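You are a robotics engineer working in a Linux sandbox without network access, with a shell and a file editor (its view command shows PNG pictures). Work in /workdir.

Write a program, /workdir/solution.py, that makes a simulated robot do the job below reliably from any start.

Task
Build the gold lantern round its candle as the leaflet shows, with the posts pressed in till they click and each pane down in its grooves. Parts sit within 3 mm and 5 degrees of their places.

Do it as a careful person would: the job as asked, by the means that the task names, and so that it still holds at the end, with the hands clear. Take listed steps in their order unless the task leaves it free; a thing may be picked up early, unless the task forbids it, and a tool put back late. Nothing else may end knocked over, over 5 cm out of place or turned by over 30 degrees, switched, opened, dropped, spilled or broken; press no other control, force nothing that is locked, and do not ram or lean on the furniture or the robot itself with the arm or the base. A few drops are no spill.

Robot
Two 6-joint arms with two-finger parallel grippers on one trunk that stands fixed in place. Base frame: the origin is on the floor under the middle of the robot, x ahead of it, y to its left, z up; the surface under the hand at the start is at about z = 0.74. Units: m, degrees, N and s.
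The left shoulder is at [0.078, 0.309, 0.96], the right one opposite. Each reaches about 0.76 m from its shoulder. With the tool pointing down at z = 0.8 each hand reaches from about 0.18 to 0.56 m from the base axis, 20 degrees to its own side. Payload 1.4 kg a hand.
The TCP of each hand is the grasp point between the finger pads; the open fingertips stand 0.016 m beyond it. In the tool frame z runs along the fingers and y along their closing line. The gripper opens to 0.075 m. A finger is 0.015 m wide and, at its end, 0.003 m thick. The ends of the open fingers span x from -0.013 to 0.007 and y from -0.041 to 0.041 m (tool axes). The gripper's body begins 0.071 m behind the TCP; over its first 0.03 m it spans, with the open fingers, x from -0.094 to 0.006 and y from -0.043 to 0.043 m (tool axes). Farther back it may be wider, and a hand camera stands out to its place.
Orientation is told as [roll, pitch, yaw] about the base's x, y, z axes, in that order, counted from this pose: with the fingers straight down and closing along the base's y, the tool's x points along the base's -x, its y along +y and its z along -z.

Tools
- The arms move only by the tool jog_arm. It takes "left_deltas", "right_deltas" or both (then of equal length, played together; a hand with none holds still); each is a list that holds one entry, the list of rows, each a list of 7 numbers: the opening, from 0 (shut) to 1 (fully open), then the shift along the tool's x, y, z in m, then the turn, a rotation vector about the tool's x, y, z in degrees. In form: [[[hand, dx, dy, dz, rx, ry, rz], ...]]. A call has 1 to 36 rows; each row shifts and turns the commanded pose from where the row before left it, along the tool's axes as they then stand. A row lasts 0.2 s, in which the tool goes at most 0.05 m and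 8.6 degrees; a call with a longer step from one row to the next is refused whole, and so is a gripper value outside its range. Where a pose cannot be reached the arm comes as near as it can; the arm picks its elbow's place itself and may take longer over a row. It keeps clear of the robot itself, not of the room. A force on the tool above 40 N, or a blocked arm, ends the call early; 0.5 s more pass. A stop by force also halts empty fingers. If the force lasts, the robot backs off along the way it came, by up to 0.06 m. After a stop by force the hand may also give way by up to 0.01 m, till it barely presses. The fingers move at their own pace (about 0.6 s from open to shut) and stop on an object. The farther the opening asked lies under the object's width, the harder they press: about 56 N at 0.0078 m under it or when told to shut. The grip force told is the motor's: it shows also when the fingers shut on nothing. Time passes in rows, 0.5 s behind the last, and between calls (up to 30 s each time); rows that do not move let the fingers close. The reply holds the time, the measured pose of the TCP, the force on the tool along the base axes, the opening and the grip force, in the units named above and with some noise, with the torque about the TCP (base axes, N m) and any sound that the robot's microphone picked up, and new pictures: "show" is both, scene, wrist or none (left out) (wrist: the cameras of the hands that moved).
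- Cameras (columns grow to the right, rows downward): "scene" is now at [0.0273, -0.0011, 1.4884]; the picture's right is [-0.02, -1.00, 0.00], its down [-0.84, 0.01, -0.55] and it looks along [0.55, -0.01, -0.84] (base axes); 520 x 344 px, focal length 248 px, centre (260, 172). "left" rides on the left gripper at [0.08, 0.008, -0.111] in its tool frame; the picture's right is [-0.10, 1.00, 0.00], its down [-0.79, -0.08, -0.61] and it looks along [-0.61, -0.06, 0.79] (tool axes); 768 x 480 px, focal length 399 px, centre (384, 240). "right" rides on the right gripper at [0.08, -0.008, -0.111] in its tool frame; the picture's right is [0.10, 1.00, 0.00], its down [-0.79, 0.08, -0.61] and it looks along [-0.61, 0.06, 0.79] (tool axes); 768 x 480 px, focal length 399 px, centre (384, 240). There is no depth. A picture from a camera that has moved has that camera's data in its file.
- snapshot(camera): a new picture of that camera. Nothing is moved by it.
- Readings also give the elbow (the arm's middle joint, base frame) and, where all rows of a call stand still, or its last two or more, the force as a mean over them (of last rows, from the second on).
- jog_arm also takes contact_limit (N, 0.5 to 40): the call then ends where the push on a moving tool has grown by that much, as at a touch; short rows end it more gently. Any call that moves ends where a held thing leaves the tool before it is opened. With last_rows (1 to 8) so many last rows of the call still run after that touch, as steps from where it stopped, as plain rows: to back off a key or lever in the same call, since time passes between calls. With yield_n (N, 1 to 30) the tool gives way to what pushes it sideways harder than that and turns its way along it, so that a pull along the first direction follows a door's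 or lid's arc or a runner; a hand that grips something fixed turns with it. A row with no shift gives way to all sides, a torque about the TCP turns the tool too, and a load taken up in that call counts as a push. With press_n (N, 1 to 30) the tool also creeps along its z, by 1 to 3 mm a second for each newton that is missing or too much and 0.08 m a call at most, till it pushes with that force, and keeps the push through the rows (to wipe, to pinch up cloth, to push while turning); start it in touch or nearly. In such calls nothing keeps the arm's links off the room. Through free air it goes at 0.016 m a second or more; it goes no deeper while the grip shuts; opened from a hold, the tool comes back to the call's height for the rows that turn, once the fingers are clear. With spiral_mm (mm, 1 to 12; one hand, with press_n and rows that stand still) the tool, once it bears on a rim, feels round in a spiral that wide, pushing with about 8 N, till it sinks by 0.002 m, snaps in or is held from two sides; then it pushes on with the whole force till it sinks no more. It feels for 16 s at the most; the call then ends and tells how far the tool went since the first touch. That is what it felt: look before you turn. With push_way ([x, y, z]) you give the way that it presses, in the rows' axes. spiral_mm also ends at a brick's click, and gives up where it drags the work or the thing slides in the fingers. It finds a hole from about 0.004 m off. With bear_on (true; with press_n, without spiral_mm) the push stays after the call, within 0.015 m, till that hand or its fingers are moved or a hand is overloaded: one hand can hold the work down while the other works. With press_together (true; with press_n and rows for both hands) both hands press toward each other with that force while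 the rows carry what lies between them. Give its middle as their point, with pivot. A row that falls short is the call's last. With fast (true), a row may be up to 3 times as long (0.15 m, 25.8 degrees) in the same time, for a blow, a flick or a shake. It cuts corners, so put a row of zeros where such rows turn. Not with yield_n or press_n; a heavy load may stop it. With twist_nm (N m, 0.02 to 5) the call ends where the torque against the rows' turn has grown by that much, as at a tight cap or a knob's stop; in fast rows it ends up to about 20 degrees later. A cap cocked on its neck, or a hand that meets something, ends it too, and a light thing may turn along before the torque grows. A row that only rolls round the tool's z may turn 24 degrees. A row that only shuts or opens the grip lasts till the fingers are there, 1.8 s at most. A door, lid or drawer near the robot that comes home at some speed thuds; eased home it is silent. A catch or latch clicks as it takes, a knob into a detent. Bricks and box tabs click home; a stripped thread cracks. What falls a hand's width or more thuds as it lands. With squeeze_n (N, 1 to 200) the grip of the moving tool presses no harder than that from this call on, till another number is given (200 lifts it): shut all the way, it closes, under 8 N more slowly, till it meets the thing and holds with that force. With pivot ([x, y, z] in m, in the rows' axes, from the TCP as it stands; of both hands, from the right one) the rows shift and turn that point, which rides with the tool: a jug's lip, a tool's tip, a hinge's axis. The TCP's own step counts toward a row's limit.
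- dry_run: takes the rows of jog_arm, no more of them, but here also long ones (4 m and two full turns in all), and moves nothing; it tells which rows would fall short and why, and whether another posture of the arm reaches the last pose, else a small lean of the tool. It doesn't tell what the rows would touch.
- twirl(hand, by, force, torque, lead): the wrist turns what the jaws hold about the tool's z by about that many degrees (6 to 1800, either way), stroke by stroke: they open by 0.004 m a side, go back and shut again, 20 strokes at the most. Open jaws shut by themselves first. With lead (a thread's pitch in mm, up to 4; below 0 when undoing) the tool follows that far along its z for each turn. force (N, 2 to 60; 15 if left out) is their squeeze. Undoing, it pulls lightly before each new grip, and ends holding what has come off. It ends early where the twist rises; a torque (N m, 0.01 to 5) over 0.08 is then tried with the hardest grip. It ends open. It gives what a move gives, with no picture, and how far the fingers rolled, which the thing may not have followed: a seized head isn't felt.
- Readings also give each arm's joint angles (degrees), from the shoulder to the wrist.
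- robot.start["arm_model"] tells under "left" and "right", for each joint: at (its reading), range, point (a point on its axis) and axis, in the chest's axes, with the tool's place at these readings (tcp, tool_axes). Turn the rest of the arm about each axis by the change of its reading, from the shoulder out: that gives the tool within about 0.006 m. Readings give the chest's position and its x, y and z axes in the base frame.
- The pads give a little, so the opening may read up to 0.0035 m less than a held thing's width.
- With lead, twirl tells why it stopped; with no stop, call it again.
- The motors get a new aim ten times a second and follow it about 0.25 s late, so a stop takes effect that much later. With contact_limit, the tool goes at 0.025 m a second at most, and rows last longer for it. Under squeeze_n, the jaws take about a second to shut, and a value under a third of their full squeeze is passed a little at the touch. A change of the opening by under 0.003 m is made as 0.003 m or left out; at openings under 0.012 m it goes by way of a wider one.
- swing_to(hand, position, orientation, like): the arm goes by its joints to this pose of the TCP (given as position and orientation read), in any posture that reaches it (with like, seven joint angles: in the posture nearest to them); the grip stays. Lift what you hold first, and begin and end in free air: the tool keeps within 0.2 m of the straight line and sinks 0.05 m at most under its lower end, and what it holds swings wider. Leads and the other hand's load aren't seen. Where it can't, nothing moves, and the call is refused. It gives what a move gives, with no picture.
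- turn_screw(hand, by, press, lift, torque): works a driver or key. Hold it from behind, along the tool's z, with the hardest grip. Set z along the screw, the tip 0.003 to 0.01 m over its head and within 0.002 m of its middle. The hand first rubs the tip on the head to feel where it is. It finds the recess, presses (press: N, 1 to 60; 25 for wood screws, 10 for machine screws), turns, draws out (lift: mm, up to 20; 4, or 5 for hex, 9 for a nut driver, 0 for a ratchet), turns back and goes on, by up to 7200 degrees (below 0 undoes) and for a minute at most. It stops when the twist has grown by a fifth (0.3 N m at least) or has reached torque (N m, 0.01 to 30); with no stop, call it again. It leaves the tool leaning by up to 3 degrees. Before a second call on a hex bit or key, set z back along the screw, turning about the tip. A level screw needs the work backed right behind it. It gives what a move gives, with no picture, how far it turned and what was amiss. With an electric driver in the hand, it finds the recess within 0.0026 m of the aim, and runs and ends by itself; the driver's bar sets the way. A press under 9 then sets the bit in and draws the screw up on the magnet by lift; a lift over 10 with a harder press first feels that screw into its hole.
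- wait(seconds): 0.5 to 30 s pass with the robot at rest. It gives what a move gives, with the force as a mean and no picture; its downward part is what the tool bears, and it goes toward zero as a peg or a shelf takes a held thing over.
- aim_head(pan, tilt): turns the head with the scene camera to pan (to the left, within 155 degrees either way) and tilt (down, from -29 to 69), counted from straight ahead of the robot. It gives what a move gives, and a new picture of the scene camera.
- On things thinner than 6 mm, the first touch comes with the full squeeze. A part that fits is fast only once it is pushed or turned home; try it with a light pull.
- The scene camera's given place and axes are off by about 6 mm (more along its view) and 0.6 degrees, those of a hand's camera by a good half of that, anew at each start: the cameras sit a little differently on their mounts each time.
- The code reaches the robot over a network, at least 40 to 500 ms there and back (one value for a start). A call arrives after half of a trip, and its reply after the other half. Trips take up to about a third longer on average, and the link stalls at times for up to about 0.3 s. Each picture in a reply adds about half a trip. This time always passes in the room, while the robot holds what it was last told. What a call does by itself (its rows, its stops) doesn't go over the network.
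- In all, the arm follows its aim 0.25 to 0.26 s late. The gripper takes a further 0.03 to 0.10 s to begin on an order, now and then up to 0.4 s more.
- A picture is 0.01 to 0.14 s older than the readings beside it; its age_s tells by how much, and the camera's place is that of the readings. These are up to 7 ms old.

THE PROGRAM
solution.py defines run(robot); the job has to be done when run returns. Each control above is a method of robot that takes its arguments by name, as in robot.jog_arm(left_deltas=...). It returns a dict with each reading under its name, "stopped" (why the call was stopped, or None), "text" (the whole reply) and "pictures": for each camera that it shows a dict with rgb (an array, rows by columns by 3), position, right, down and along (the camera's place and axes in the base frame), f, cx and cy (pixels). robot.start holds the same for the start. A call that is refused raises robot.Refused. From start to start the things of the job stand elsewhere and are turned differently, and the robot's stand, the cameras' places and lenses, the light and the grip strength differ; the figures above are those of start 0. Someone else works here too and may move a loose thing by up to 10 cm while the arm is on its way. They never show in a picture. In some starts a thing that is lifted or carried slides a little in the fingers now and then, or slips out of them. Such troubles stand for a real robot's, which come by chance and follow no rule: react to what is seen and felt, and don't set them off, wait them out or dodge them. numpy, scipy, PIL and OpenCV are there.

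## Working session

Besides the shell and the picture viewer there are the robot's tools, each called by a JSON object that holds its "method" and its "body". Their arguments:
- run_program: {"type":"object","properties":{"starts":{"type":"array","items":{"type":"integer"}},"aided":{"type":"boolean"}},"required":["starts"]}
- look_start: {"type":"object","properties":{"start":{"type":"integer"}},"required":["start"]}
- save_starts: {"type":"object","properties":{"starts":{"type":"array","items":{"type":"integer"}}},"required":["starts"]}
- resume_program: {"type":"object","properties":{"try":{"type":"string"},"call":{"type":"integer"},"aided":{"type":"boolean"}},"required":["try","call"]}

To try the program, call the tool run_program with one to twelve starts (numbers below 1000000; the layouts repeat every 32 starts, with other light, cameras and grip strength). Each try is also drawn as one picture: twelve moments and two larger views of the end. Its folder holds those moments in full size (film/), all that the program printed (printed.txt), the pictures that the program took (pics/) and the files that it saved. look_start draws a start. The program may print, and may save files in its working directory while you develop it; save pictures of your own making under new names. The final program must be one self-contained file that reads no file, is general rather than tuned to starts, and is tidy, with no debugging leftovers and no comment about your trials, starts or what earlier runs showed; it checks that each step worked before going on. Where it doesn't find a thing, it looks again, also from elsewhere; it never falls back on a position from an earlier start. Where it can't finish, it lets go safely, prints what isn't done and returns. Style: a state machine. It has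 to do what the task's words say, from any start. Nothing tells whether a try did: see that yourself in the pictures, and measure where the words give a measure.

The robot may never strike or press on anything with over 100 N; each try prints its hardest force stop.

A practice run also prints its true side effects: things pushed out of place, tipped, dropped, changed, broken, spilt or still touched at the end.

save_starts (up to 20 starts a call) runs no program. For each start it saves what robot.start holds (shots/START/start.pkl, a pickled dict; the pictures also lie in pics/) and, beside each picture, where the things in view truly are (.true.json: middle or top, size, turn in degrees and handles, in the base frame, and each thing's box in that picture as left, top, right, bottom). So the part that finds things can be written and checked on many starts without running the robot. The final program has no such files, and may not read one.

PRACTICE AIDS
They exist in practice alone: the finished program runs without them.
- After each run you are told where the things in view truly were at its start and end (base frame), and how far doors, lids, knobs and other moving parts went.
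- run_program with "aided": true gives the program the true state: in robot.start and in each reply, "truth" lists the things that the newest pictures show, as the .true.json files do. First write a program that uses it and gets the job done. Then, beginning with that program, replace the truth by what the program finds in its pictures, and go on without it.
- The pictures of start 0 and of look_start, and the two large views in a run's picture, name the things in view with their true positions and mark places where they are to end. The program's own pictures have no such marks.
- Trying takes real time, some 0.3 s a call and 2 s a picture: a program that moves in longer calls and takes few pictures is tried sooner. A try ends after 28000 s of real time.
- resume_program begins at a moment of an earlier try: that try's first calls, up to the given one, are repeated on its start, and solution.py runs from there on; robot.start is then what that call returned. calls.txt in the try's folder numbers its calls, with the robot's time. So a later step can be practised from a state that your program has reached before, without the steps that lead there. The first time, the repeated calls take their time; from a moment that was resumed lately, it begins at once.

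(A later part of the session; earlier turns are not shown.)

{"method": "run_program", "body": {"starts": [112,113,114,115,116,117,118,119,120,121,122,123]}}

```text
start 112: the program ran to its end; ended at 658 s after 619 calls; force stops 0; side effects: none; picture: runs/064_start112/film.png
truly, at the start (base frame, m): lantern base middle [0.331, -0.047, 0.754], turned 120.0 degrees; lantern candle middle [0.518, -0.061, 0.78], turned -109.0 degrees; lantern roof middle [0.311, 0.175, 0.776], turned -67.0 degrees; trellis pane middle [0.423, -0.335, 0.804], turned -110.0 degrees; trellis pane middle [0.47, -0.352, 0.804], turned -110.0 degrees; trellis pane middle [0.517, -0.37, 0.804], turned -110.0 degrees; trellis pane middle [0.563, -0.387, 0.804], turned -110.0 degrees; lantern post middle [0.538, 0.235, 0.813], turned -83.0 degrees; lantern post middle [0.545, 0.175, 0.813], turned -83.0 degrees; lantern post middle [0.552, 0.116, 0.813], turned -83.0 degrees; lantern post middle [0.559, 0.056, 0.813], turned -83.0 degrees; large crystal ball middle [0.46, -0.625, 0.757], turned -90.0 degrees; slotted block middle [0.493, -0.361, 0.753], turned -110.0 degrees; cross arm middle [0.325, -0.775, 0.761], turned -90.0 degrees; small crystal ball middle [0.46, -0.71, 0.755], turned -90.0 degrees; large crystal ball middle [0.455, -0.795, 0.757], turned -90.0 degrees
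truly, at the end (base frame, m): lantern base middle [0.363, -0.053, 0.754], turned 93.0 degrees; lantern roof middle [0.363, -0.054, 0.908], turned -177.0 degrees; trellis pane middle [0.315, -0.056, 0.818], turned -87.0 degrees; lantern post middle [0.414, -0.098, 0.814], turned -87.0 degrees; lantern post middle [0.318, -0.104, 0.814], turned -176.0 degrees; lantern post middle [0.312, -0.008, 0.814], turned -177.0 degrees; slotted block middle [0.458, -0.343, 0.753], turned -110.0 degrees; large crystal ball middle [0.46, -0.625, 0.757], turned -90.0 degrees; crystal drop middle [0.54, -0.655, 0.776], turned -90.0 degrees
Trouble: the post slid in the fingers as it was lifted
The lantern is built.

start 113: the program ran to its end; ended at 830 s after 560 calls; force stops 0; side effects: none; picture: runs/064_start113/film.png
truly, at the start (base frame, m): lantern base middle [0.452, -0.073, 0.754], turned -122.0 degrees; lantern candle middle [0.507, 0.149, 0.78], turned 38.0 degrees; lantern roof middle [0.36, 0.329, 0.776], turned -41.0 degrees; trellis pane middle [0.442, -0.258, 0.804], turned -107.0 degrees; trellis pane middle [0.49, -0.273, 0.804], turned -107.0 degrees; trellis pane middle [0.538, -0.287, 0.804], turned -107.0 degrees; trellis pane middle [0.585, -0.301, 0.804], turned -107.0 degrees; lantern post middle [0.548, 0.406, 0.813], turned -95.0 degrees; lantern post middle [0.542, 0.346, 0.813], turned -95.0 degrees; lantern post middle [0.537, 0.287, 0.813], turned -95.0 degrees; lantern post middle [0.531, 0.227, 0.813], turned -95.0 degrees; slotted block middle [0.514, -0.28, 0.753], turned -107.0 degrees; post block middle [0.539, 0.316, 0.75], turned -95.0 degrees
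truly, at the end (base frame, m): lantern base middle [0.358, -0.047, 0.754], turned -86.0 degrees; lantern roof middle [0.357, -0.047, 0.908], turned -86.0 degrees; trellis pane middle [0.31, -0.05, 0.818], turned -86.0 degrees; lantern post middle [0.409, -0.092, 0.814], turned -87.0 degrees; lantern post middle [0.313, -0.098, 0.814], turned -177.0 degrees; lantern post middle [0.307, -0.002, 0.814], turned -177.0 degrees; slotted block middle [0.478, -0.269, 0.753], turned -106.0 degrees; post block middle [0.539, 0.317, 0.75], turned -96.0 degrees; large crystal ball middle [0.51, -0.575, 0.757], turned -90.0 degrees; cross arm middle [0.375, -0.725, 0.761], turned -90.0 degrees; small crystal ball middle [0.51, -0.66, 0.755], turned -90.0 degrees
The lantern is built.

start 114: the program ran to its end; ended at 668 s after 582 calls; force stops 0; side effects: none; picture: runs/064_start114/film.png
truly, at the start (base frame, m): lantern base middle [0.374, -0.245, 0.754], turned -86.0 degrees; lantern candle middle [0.529, -0.142, 0.78], turned -114.0 degrees; lantern roof middle [0.389, 0.032, 0.776], turned 130.0 degrees; trellis pane middle [0.419, -0.448, 0.804], turned -80.0 degrees; trellis pane middle [0.469, -0.439, 0.804], turned -80.0 degrees; trellis pane middle [0.518, -0.43, 0.804], turned -80.0 degrees; trellis pane middle [0.567, -0.421, 0.804], turned -80.0 degrees; lantern post middle [0.532, 0.216, 0.813], turned -80.0 degrees; lantern post middle [0.543, 0.157, 0.813], turned -80.0 degrees; lantern post middle [0.554, 0.098, 0.813], turned -80.0 degrees; lantern post middle [0.565, 0.039, 0.813], turned -80.0 degrees; slotted block middle [0.493, -0.434, 0.753], turned -80.0 degrees; post block middle [0.549, 0.128, 0.75], turned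 -80.0 degrees
truly, at the end (base frame, m): lantern base middle [0.333, -0.168, 0.754], turned -102.0 degrees; lantern candle middle [0.333, -0.168, 0.8], turned -111.0 degrees; lantern roof middle [0.333, -0.168, 0.908], turned 168.0 degrees; trellis pane middle [0.38, -0.177, 0.818], turned 78.0 degrees; trellis pane middle [0.342, -0.121, 0.818], turned -12.0 degrees; trellis pane middle [0.323, -0.215, 0.818], turned -12.0 degrees; trellis pane middle [0.286, -0.158, 0.818], turned 78.0 degrees; lantern post middle [0.276, -0.205, 0.814], turned 169.0 degrees; lantern post middle [0.39, -0.131, 0.814], turned -102.0 degrees; lantern post middle [0.296, -0.112, 0.814], turned 169.0 degrees; lantern post middle [0.37, -0.225, 0.814], turned -12.0 degrees; slotted block middle [0.493, -0.434, 0.753], turned -80.0 degrees; post block middle [0.544, 0.127, 0.75], turned -81.0 degrees
Trouble: the post slid in the fingers as it was lifted
Trouble: the right arm did not get there: stopped in row 4 (right hand): the held thing left the tool; the commanded pose is now the measured one
The post has slipped out of the fingers.
The lantern is built.

start 115: the program ran to its end; ended at 610 s after 502 calls; force stops 0; side effects: none; picture: runs/064_start115/film.png
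truly, at the start (base frame, m): lantern base middle [0.47, -0.143, 0.754], turned -163.0 degrees; lantern candle middle [0.343, -0.092, 0.78], turned -98.0 degrees; lantern roof middle [0.377, 0.17, 0.776], turned 136.0 degrees; trellis pane middle [0.25, -0.436, 0.804], turned -82.0 degrees; trellis pane middle [0.3, -0.429, 0.804], turned -82.0 degrees; trellis pane middle [0.349, -0.422, 0.804], turned -82.0 degrees; trellis pane middle [0.399, -0.415, 0.804], turned -82.0 degrees; lantern post middle [0.558, 0.245, 0.813], turned -84.0 degrees; lantern post middle [0.564, 0.185, 0.813], turned -84.0 degrees; lantern post middle [0.571, 0.125, 0.813], turned -84.0 degrees; lantern post middle [0.577, 0.066, 0.813], turned -84.0 degrees; slotted block middle [0.324, -0.425, 0.753], turned -82.0 degrees; post block middle [0.568, 0.155, 0.75], turned -84.0 degrees; lantern leaflet middle [0.757, -0.162, 0.873], turned -84.0 degrees
truly, at the end (base frame, m): lantern base middle [0.36, -0.041, 0.754], turned -176.0 degrees; lantern roof middle [0.359, -0.042, 0.908], turned 94.0 degrees; trellis pane middle [0.312, -0.044, 0.818], turned 94.0 degrees; lantern post middle [0.411, -0.086, 0.814], turned -85.0 degrees; lantern post middle [0.315, -0.092, 0.814], turned -176.0 degrees; lantern post middle [0.309, 0.003, 0.814], turned -176.0 degrees; slotted block middle [0.324, -0.425, 0.753], turned -82.0 degrees; post block middle [0.567, 0.155, 0.75], turned -84.0 degrees
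The lantern is built.

start 116: the program ran to its end; ended at 1787 s after 911 calls; force stops 0; side effects: none; picture: runs/064_start116/film.png
truly, at the start (base frame, m): lantern base middle [0.399, -0.06, 0.754], turned -70.0 degrees; lantern candle middle [0.364, -0.25, 0.78], turned 3.0 degrees; lantern roof middle [0.314, 0.154, 0.776], turned -155.0 degrees; trellis pane middle [0.328, -0.428, 0.804], turned -80.0 degrees; trellis pane middle [0.377, -0.419, 0.804], turned -80.0 degrees; trellis pane middle [0.426, -0.41, 0.804], turned -80.0 degrees; trellis pane middle [0.475, -0.401, 0.804], turned -80.0 degrees; lantern post middle [0.536, 0.19, 0.813], turned -84.0 degrees; lantern post middle [0.542, 0.131, 0.813], turned -84.0 degrees; lantern post middle [0.549, 0.071, 0.813], turned -84.0 degrees; lantern post middle [0.555, 0.011, 0.813], turned -84.0 degrees; slotted block middle [0.401, -0.415, 0.753], turned -80.0 degrees; lantern leaflet middle [0.728, -0.188, 0.873], turned -94.0 degrees; post block middle [0.545, 0.101, 0.75], turned -84.0 degrees
truly, at the end (base frame, m): lantern base middle [0.356, -0.047, 0.754], turned -88.0 degrees; lantern candle middle [0.355, -0.046, 0.8], turned 7.0 degrees; lantern roof middle [0.314, 0.154, 0.776], turned -155.0 degrees; trellis pane middle [0.404, -0.045, 0.818], turned 92.0 degrees; trellis pane middle [0.353, 0.001, 0.818], turned 2.0 degrees; trellis pane middle [0.358, -0.095, 0.818], turned 2.0 degrees; trellis pane middle [0.322, -0.209, 0.782], turned -107.0 degrees; lantern post middle [0.405, -0.093, 0.814], turned -177.0 degrees; lantern post middle [0.402, 0.003, 0.814], turned -88.0 degrees; lantern post middle [0.31, -0.097, 0.814], turned -178.0 degrees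; lantern post middle [0.306, -0.001, 0.814], turned -88.0 degrees; slotted block middle [0.401, -0.415, 0.753], turned -80.0 degrees; large crystal ball middle [0.46, -0.675, 0.757], turned -90.0 degrees
Trouble: the base is not seen where it should be
Trouble: the right arm did not get there: stopped in row 16 (right hand): the held thing left the tool; the commanded pose is now the measured one
The pane has slipped out of the fingers.
Trouble: the pane is not found
Trouble: the pane is not found
Trouble: the pane is not found
Trouble: the pane is not found
Trouble: the pane is not found
Trouble: the pane is not found
Trouble: the pane is not found
Trouble: the pane is not found
Trouble: no hand can reach the pane to slide it
Not done: pane (1), roof (1)

start 117: the program ran to its end; ended at 711 s after 513 calls; force stops 0; side effects: none; picture: runs/064_start117/film.png
truly, at the start (base frame, m): lantern base middle [0.404, -0.073, 0.754], turned 6.0 degrees; lantern candle middle [0.263, -0.151, 0.78], turned 152.0 degrees; lantern roof middle [0.34, 0.284, 0.776], turned 99.0 degrees; trellis pane middle [0.392, -0.278, 0.804], turned -76.0 degrees; trellis pane middle [0.44, -0.266, 0.804], turned -76.0 degrees; trellis pane middle [0.489, -0.254, 0.804], turned -76.0 degrees; trellis pane middle [0.537, -0.242, 0.804], turned -76.0 degrees; lantern post middle [0.558, 0.445, 0.813], turned -100.0 degrees; lantern post middle [0.548, 0.386, 0.813], turned -100.0 degrees; lantern post middle [0.537, 0.327, 0.813], turned -100.0 degrees; lantern post middle [0.527, 0.268, 0.813], turned -100.0 degrees; large crystal ball middle [0.46, -0.525, 0.757], turned -90.0 degrees; cross arm middle [0.325, -0.675, 0.761], turned -90.0 degrees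; small crystal ball middle [0.46, -0.61, 0.755], turned -90.0 degrees; crystal drop middle [0.54, -0.555, 0.776], turned -90.0 degrees; slotted block middle [0.464, -0.26, 0.753], turned -76.0 degrees
truly, at the end (base frame, m): lantern base middle [0.323, -0.009, 0.754], turned 3.0 degrees; lantern roof middle [0.322, -0.009, 0.908], turned 92.0 degrees; trellis pane middle [0.274, -0.012, 0.818], turned 93.0 degrees; lantern post middle [0.277, -0.06, 0.814], turned -177.0 degrees; lantern post middle [0.272, 0.036, 0.814], turned -178.0 degrees; large crystal ball middle [0.46, -0.525, 0.757], turned -90.0 degrees; slotted block middle [0.464, -0.26, 0.753], turned -76.0 degrees; post block middle [0.542, 0.357, 0.75], turned -100.0 degrees; crystal drop middle [0.54, -0.555, 0.776], turned -90.0 degrees; small crystal ball middle [0.46, -0.61, 0.755], turned -90.0 degrees; cross arm middle [0.325, -0.675, 0.761], turned -90.0 degrees; drop block middle [0.54, -0.63, 0.766], turned -90.0 degrees; large crystal ball middle [0.455, -0.695, 0.757], turned -90.0 degrees; crystal drop middle [0.54, -0.655, 0.776], turned -90.0 degrees
The lantern is built.

start 118: the program ran to its end; ended at 957 s after 838 calls; force stops 0; side effects: none; picture: runs/064_start118/film.png
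truly, at the start (base frame, m): lantern base middle [0.465, 0.027, 0.754], turned 105.0 degrees; lantern candle middle [0.297, 0.013, 0.78], turned 81.0 degrees; lantern roof middle [0.337, 0.433, 0.776], turned -152.0 degrees; trellis pane middle [0.311, -0.2, 0.804], turned -92.0 degrees; trellis pane middle [0.361, -0.201, 0.804], turned -92.0 degrees; trellis pane middle [0.411, -0.203, 0.804], turned -92.0 degrees; trellis pane middle [0.461, -0.204, 0.804], turned -92.0 degrees; lantern post middle [0.566, 0.374, 0.813], turned -85.0 degrees; lantern post middle [0.571, 0.315, 0.813], turned -85.0 degrees; lantern post middle [0.577, 0.255, 0.813], turned -85.0 degrees; lantern post middle [0.582, 0.195, 0.813], turned -85.0 degrees; large crystal ball middle [0.46, -0.575, 0.757], turned -90.0 degrees; slotted block middle [0.386, -0.202, 0.753], turned -92.0 degrees; small crystal ball middle [0.46, -0.66, 0.755], turned -90.0 degrees; post block middle [0.574, 0.285, 0.75], turned -85.0 degrees; cross arm middle [0.325, -0.725, 0.761], turned -90.0 degrees
truly, at the end (base frame, m): lantern base middle [0.316, -0.028, 0.754], turned 94.0 degrees; lantern roof middle [0.316, -0.029, 0.908], turned 93.0 degrees; trellis pane middle [0.268, -0.031, 0.818], turned -86.0 degrees; lantern post middle [0.265, 0.017, 0.814], turned -87.0 degrees; lantern post middle [0.271, -0.079, 0.814], turned -176.0 degrees; lantern post middle [0.361, 0.023, 0.814], turned -176.0 degrees; slotted block middle [0.385, -0.202, 0.753], turned -92.0 degrees; large crystal ball middle [0.46, -0.575, 0.757], turned -90.0 degrees; crystal drop middle [0.54, -0.605, 0.776], turned -90.0 degrees; small crystal ball middle [0.46, -0.66, 0.755], turned -90.0 degrees; post block middle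 [0.573, 0.285, 0.75], turned -85.0 degrees; cross arm middle [0.325, -0.725, 0.761], turned -90.0 degrees; crystal drop middle [0.54, -0.655, 0.776], turned -90.0 degrees
Trouble: the left arm did not get there: stopped in row 8 (left hand): the held thing left the tool; the commanded pose is now the measured one
The post has slipped out of the fingers.
Trouble: the left arm has no free way
Trouble: the post is not seen where it should be
Trouble: the left arm did not get there: stopped in row 12 (left hand): the held thing left the tool; the commanded pose is now the measured one
The post has slipped out of the fingers.
Trouble: the post does not find its socket
The lantern is built.

start 119: the program ran to its end; ended at 876 s after 636 calls; force stops 0; side effects: none; picture: runs/064_start119/film.png
truly, at the start (base frame, m): lantern base middle [0.546, -0.131, 0.754], turned -24.0 degrees; lantern candle middle [0.513, 0.045, 0.78], turned 97.0 degrees; lantern roof middle [0.378, 0.138, 0.776], turned 12.0 degrees; trellis pane middle [0.379, -0.32, 0.804], turned -123.0 degrees; trellis pane middle [0.421, -0.347, 0.804], turned -123.0 degrees; trellis pane middle [0.463, -0.374, 0.804], turned -123.0 degrees; trellis pane middle [0.505, -0.401, 0.804], turned -123.0 degrees; lantern post middle [0.559, 0.369, 0.813], turned -88.0 degrees; lantern post middle [0.561, 0.309, 0.813], turned -88.0 degrees; lantern post middle [0.563, 0.249, 0.813], turned -88.0 degrees; lantern post middle [0.565, 0.19, 0.813], turned -88.0 degrees; slotted block middle [0.442, -0.36, 0.753], turned -123.0 degrees; large crystal ball middle [0.51, -0.625, 0.757], turned -90.0 degrees; cross arm middle [0.375, -0.775, 0.761], turned -90.0 degrees; post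 block middle [0.562, 0.279, 0.75], turned -88.0 degrees; small crystal ball middle [0.51, -0.71, 0.755], turned -90.0 degrees
truly, at the end (base frame, m): lantern base middle [0.32, -0.066, 0.754], turned 94.0 degrees; lantern roof middle [0.321, -0.065, 0.908], turned 4.0 degrees; trellis pane middle [0.272, -0.07, 0.818], turned -86.0 degrees; lantern post middle [0.371, -0.11, 0.814], turned -175.0 degrees; lantern post middle [0.276, -0.117, 0.814], turned -176.0 degrees; lantern post middle [0.269, -0.021, 0.814], turned -176.0 degrees; slotted block middle [0.442, -0.36, 0.753], turned -123.0 degrees; post block middle [0.562, 0.279, 0.75], turned -88.0 degrees; large crystal ball middle [0.51, -0.625, 0.757], turned -90.0 degrees
Trouble: the post did not click
Trouble: the pane slid in the fingers as it was lifted
Trouble: the left arm did not get there: stopped in row 6 (left hand): the held thing left the tool; the commanded pose is now the measured one
The roof has slipped out of the fingers.
The lantern is built.

start 120: the program ran to its end; ended at 606 s after 537 calls; force stops 0; side effects: none; picture: runs/064_start120/film.png
truly, at the start (base frame, m): lantern base middle [0.449, -0.008, 0.754], turned 14.0 degrees; lantern candle middle [0.308, -0.152, 0.78], turned 20.0 degrees; lantern roof middle [0.425, 0.249, 0.776], turned 164.0 degrees; trellis pane middle [0.398, -0.206, 0.804], turned -125.0 degrees; trellis pane middle [0.439, -0.235, 0.804], turned -125.0 degrees; trellis pane middle [0.48, -0.264, 0.804], turned -125.0 degrees; trellis pane middle [0.521, -0.292, 0.804], turned -125.0 degrees; lantern post middle [0.557, 0.352, 0.813], turned -91.0 degrees; lantern post middle [0.555, 0.232, 0.813], turned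 -91.0 degrees; lantern post middle [0.554, 0.172, 0.813], turned -91.0 degrees; post block middle [0.556, 0.262, 0.75], turned -91.0 degrees; large crystal ball middle [0.51, -0.575, 0.757], turned -90.0 degrees; slotted block middle [0.459, -0.249, 0.753], turned -125.0 degrees; cross arm middle [0.375, -0.725, 0.761], turned -90.0 degrees; crystal drop middle [0.59, -0.605, 0.776], turned -90.0 degrees; large crystal ball middle [0.505, -0.745, 0.757], turned -90.0 degrees
truly, at the end (base frame, m): lantern base middle [0.331, -0.009, 0.754], turned 2.0 degrees; lantern roof middle [0.331, -0.008, 0.908], turned 92.0 degrees; trellis pane middle [0.283, -0.01, 0.818], turned -88.0 degrees; lantern post middle [0.285, -0.059, 0.814], turned -178.0 degrees; lantern post middle [0.281, 0.037, 0.814], turned -178.0 degrees; slotted block middle [0.459, -0.249, 0.753], turned -125.0 degrees; large crystal ball middle [0.51, -0.575, 0.757], turned -90.0 degrees; post block middle [0.555, 0.262, 0.75], turned -91.0 degrees; cross arm middle [0.375, -0.725, 0.761], turned -90.0 degrees; small crystal ball middle [0.51, -0.66, 0.755], turned -90.0 degrees; crystal drop middle [0.59, -0.605, 0.776], turned -90.0 degrees
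Trouble: the post slid in the fingers as it was lifted
The lantern is built.

start 121: the program ran to its end; ended at 639 s after 520 calls; force stops 0; side effects: none; picture: runs/064_start121/film.png
truly, at the start (base frame, m): lantern base middle [0.469, 0.075, 0.754], turned -101.0 degrees; lantern candle middle [0.49, -0.052, 0.78], turned -54.0 degrees; lantern roof middle [0.371, 0.427, 0.776], turned 134.0 degrees; trellis pane middle [0.355, -0.189, 0.804], turned -86.0 degrees; trellis pane middle [0.405, -0.186, 0.804], turned -86.0 degrees; trellis pane middle [0.455, -0.183, 0.804], turned -86.0 degrees; trellis pane middle [0.505, -0.18, 0.804], turned -86.0 degrees; lantern post middle [0.531, 0.385, 0.813], turned -83.0 degrees; lantern post middle [0.539, 0.326, 0.813], turned -83.0 degrees; lantern post middle [0.547, 0.266, 0.813], turned -83.0 degrees; lantern post middle [0.554, 0.207, 0.813], turned -83.0 degrees; large crystal ball middle [0.51, -0.525, 0.757], turned -90.0 degrees; slotted block middle [0.43, -0.184, 0.753], turned -86.0 degrees; cross arm middle [0.375, -0.675, 0.761], turned -90.0 degrees; small crystal ball middle [0.51, -0.61, 0.755], turned -90.0 degrees; crystal drop middle [0.59, -0.555, 0.776], turned -90.0 degrees
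truly, at the end (base frame, m): lantern base middle [0.32, -0.015, 0.754], turned -87.0 degrees; lantern roof middle [0.321, -0.014, 0.908], turned 93.0 degrees; trellis pane middle [0.272, -0.018, 0.818], turned -87.0 degrees; lantern post middle [0.275, -0.065, 0.814], turned -177.0 degrees; lantern post middle [0.27, 0.031, 0.814], turned -177.0 degrees; large crystal ball middle [0.51, -0.525, 0.757], turned -90.0 degrees; slotted block middle [0.43, -0.184, 0.753], turned -86.0 degrees; post block middle [0.542, 0.296, 0.75], turned -83.0 degrees; cross arm middle [0.375, -0.675, 0.761], turned -90.0 degrees; small crystal ball middle [0.51, -0.61, 0.755], turned -90.0 degrees; crystal drop middle [0.59, -0.555, 0.776], turned -90.0 degrees; crystal drop middle [0.59, -0.605, 0.776], turned -90.0 degrees
The lantern is built.

start 122: the program ran to its end; ended at 761 s after 501 calls; force stops 0; side effects: none; picture: runs/064_start122/film.png
truly, at the start (base frame, m): lantern base middle [0.538, 0.018, 0.754], turned 93.0 degrees; lantern candle middle [0.502, -0.11, 0.78], turned 179.0 degrees; lantern roof middle [0.417, 0.283, 0.776], turned -59.0 degrees; trellis pane middle [0.395, -0.279, 0.804], turned -73.0 degrees; trellis pane middle [0.443, -0.265, 0.804], turned -73.0 degrees; trellis pane middle [0.491, -0.251, 0.804], turned -73.0 degrees; trellis pane middle [0.539, -0.236, 0.804], turned -73.0 degrees; lantern post middle [0.572, 0.411, 0.813], turned -91.0 degrees; lantern post middle [0.57, 0.351, 0.813], turned -91.0 degrees; lantern post middle [0.569, 0.291, 0.813], turned -91.0 degrees; lantern post middle [0.568, 0.231, 0.813], turned -91.0 degrees; slotted block middle [0.467, -0.258, 0.753], turned -73.0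 degrees; lantern leaflet middle [0.73, -0.032, 0.873], turned -92.0 degrees; post block middle [0.57, 0.321, 0.75], turned -91.0 degrees
truly, at the end (base frame, m): lantern base middle [0.381, 0.001, 0.754], turned 93.0 degrees; lantern roof middle [0.38, 0.0, 0.908], turned -177.0 degrees; trellis pane middle [0.333, -0.002, 0.818], turned 93.0 degrees; lantern post middle [0.331, 0.046, 0.814], turned -177.0 degrees; lantern post middle [0.427, 0.051, 0.814], turned -87.0 degrees; lantern post middle [0.335, -0.049, 0.814], turned -177.0 degrees; slotted block middle [0.467, -0.258, 0.753], turned -73.0 degrees; post block middle [0.569, 0.321, 0.75], turned -91.0 degrees; large crystal ball middle [0.56, -0.575, 0.757], turned -90.0 degrees
The lantern is built.

start 123: the program ran to its end; ended at 654 s after 511 calls; force stops 0; side effects: none; picture: runs/064_start123/film.png
truly, at the start (base frame, m): lantern base middle [0.374, 0.031, 0.754], turned -122.0 degrees; lantern candle middle [0.388, -0.141, 0.78], turned -56.0 degrees; lantern roof middle [0.34, 0.261, 0.776], turned -62.0 degrees; trellis pane middle [0.298, -0.258, 0.804], turned -112.0 degrees; trellis pane middle [0.344, -0.276, 0.804], turned -112.0 degrees; trellis pane middle [0.391, -0.295, 0.804], turned -112.0 degrees; trellis pane middle [0.437, -0.313, 0.804], turned -112.0 degrees; lantern post middle [0.563, 0.389, 0.813], turned -105.0 degrees; lantern post middle [0.548, 0.331, 0.813], turned -105.0 degrees; lantern post middle [0.533, 0.273, 0.813], turned -105.0 degrees; lantern post middle [0.517, 0.215, 0.813], turned -105.0 degrees; slotted block middle [0.367, -0.286, 0.753], turned -112.0 degrees; lantern leaflet middle [0.696, -0.082, 0.873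], turned -75.0 degrees; post block middle [0.54, 0.302, 0.75], turned -105.0 degrees
truly, at the end (base frame, m): lantern base middle [0.34, -0.011, 0.754], turned -87.0 degrees; lantern roof middle [0.34, -0.012, 0.908], turned -177.0 degrees; trellis pane middle [0.293, -0.013, 0.818], turned -88.0 degrees; lantern post middle [0.295, -0.061, 0.814], turned -177.0 degrees; lantern post middle [0.29, 0.034, 0.814], turned -178.0 degrees; slotted block middle [0.367, -0.286, 0.753], turned -112.0 degrees; large crystal ball middle [0.46, -0.575, 0.757], turned -90.0 degrees; post block middle [0.54, 0.302, 0.75], turned -105.0 degrees; crystal drop middle [0.54, -0.605, 0.776], turned -90.0 degrees; small crystal ball middle [0.46, -0.66, 0.755], turned -90.0 degrees; cross arm middle [0.325, -0.725, 0.761], turned -90.0 degrees; crystal drop middle [0.54, -0.655, 0.776], turned -90.0 degrees
The lantern is built.
```

```bash
cd /workdir && cmp solution.py old/final_b.py && echo same; ls runs/064_start116 runs/064_start116/film; ls runs/064_start116/pics | wc -l; tail -5 runs/064_start116/calls.txt | cut -c1-200
```

```text
same
runs/064_start116:
calls.txt
film
film.png
pics
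printed.txt
solution.py

runs/064_start116/film:
00_0s.png
01_998s.png
02_1256s.png
03_1373s.png
04_1427s.png
05_1520s.png
06_1581s.png
07_1622s.png
08_1670s.png
09_1696s.png
10_1749s.png
11_1787s.png
714
907 1767.0 s snapshot
908 1777.6 s dry_run
909 1782.5 s jog_arm
910 1782.7 s dry_run
911 1786.5 s jog_arm
```

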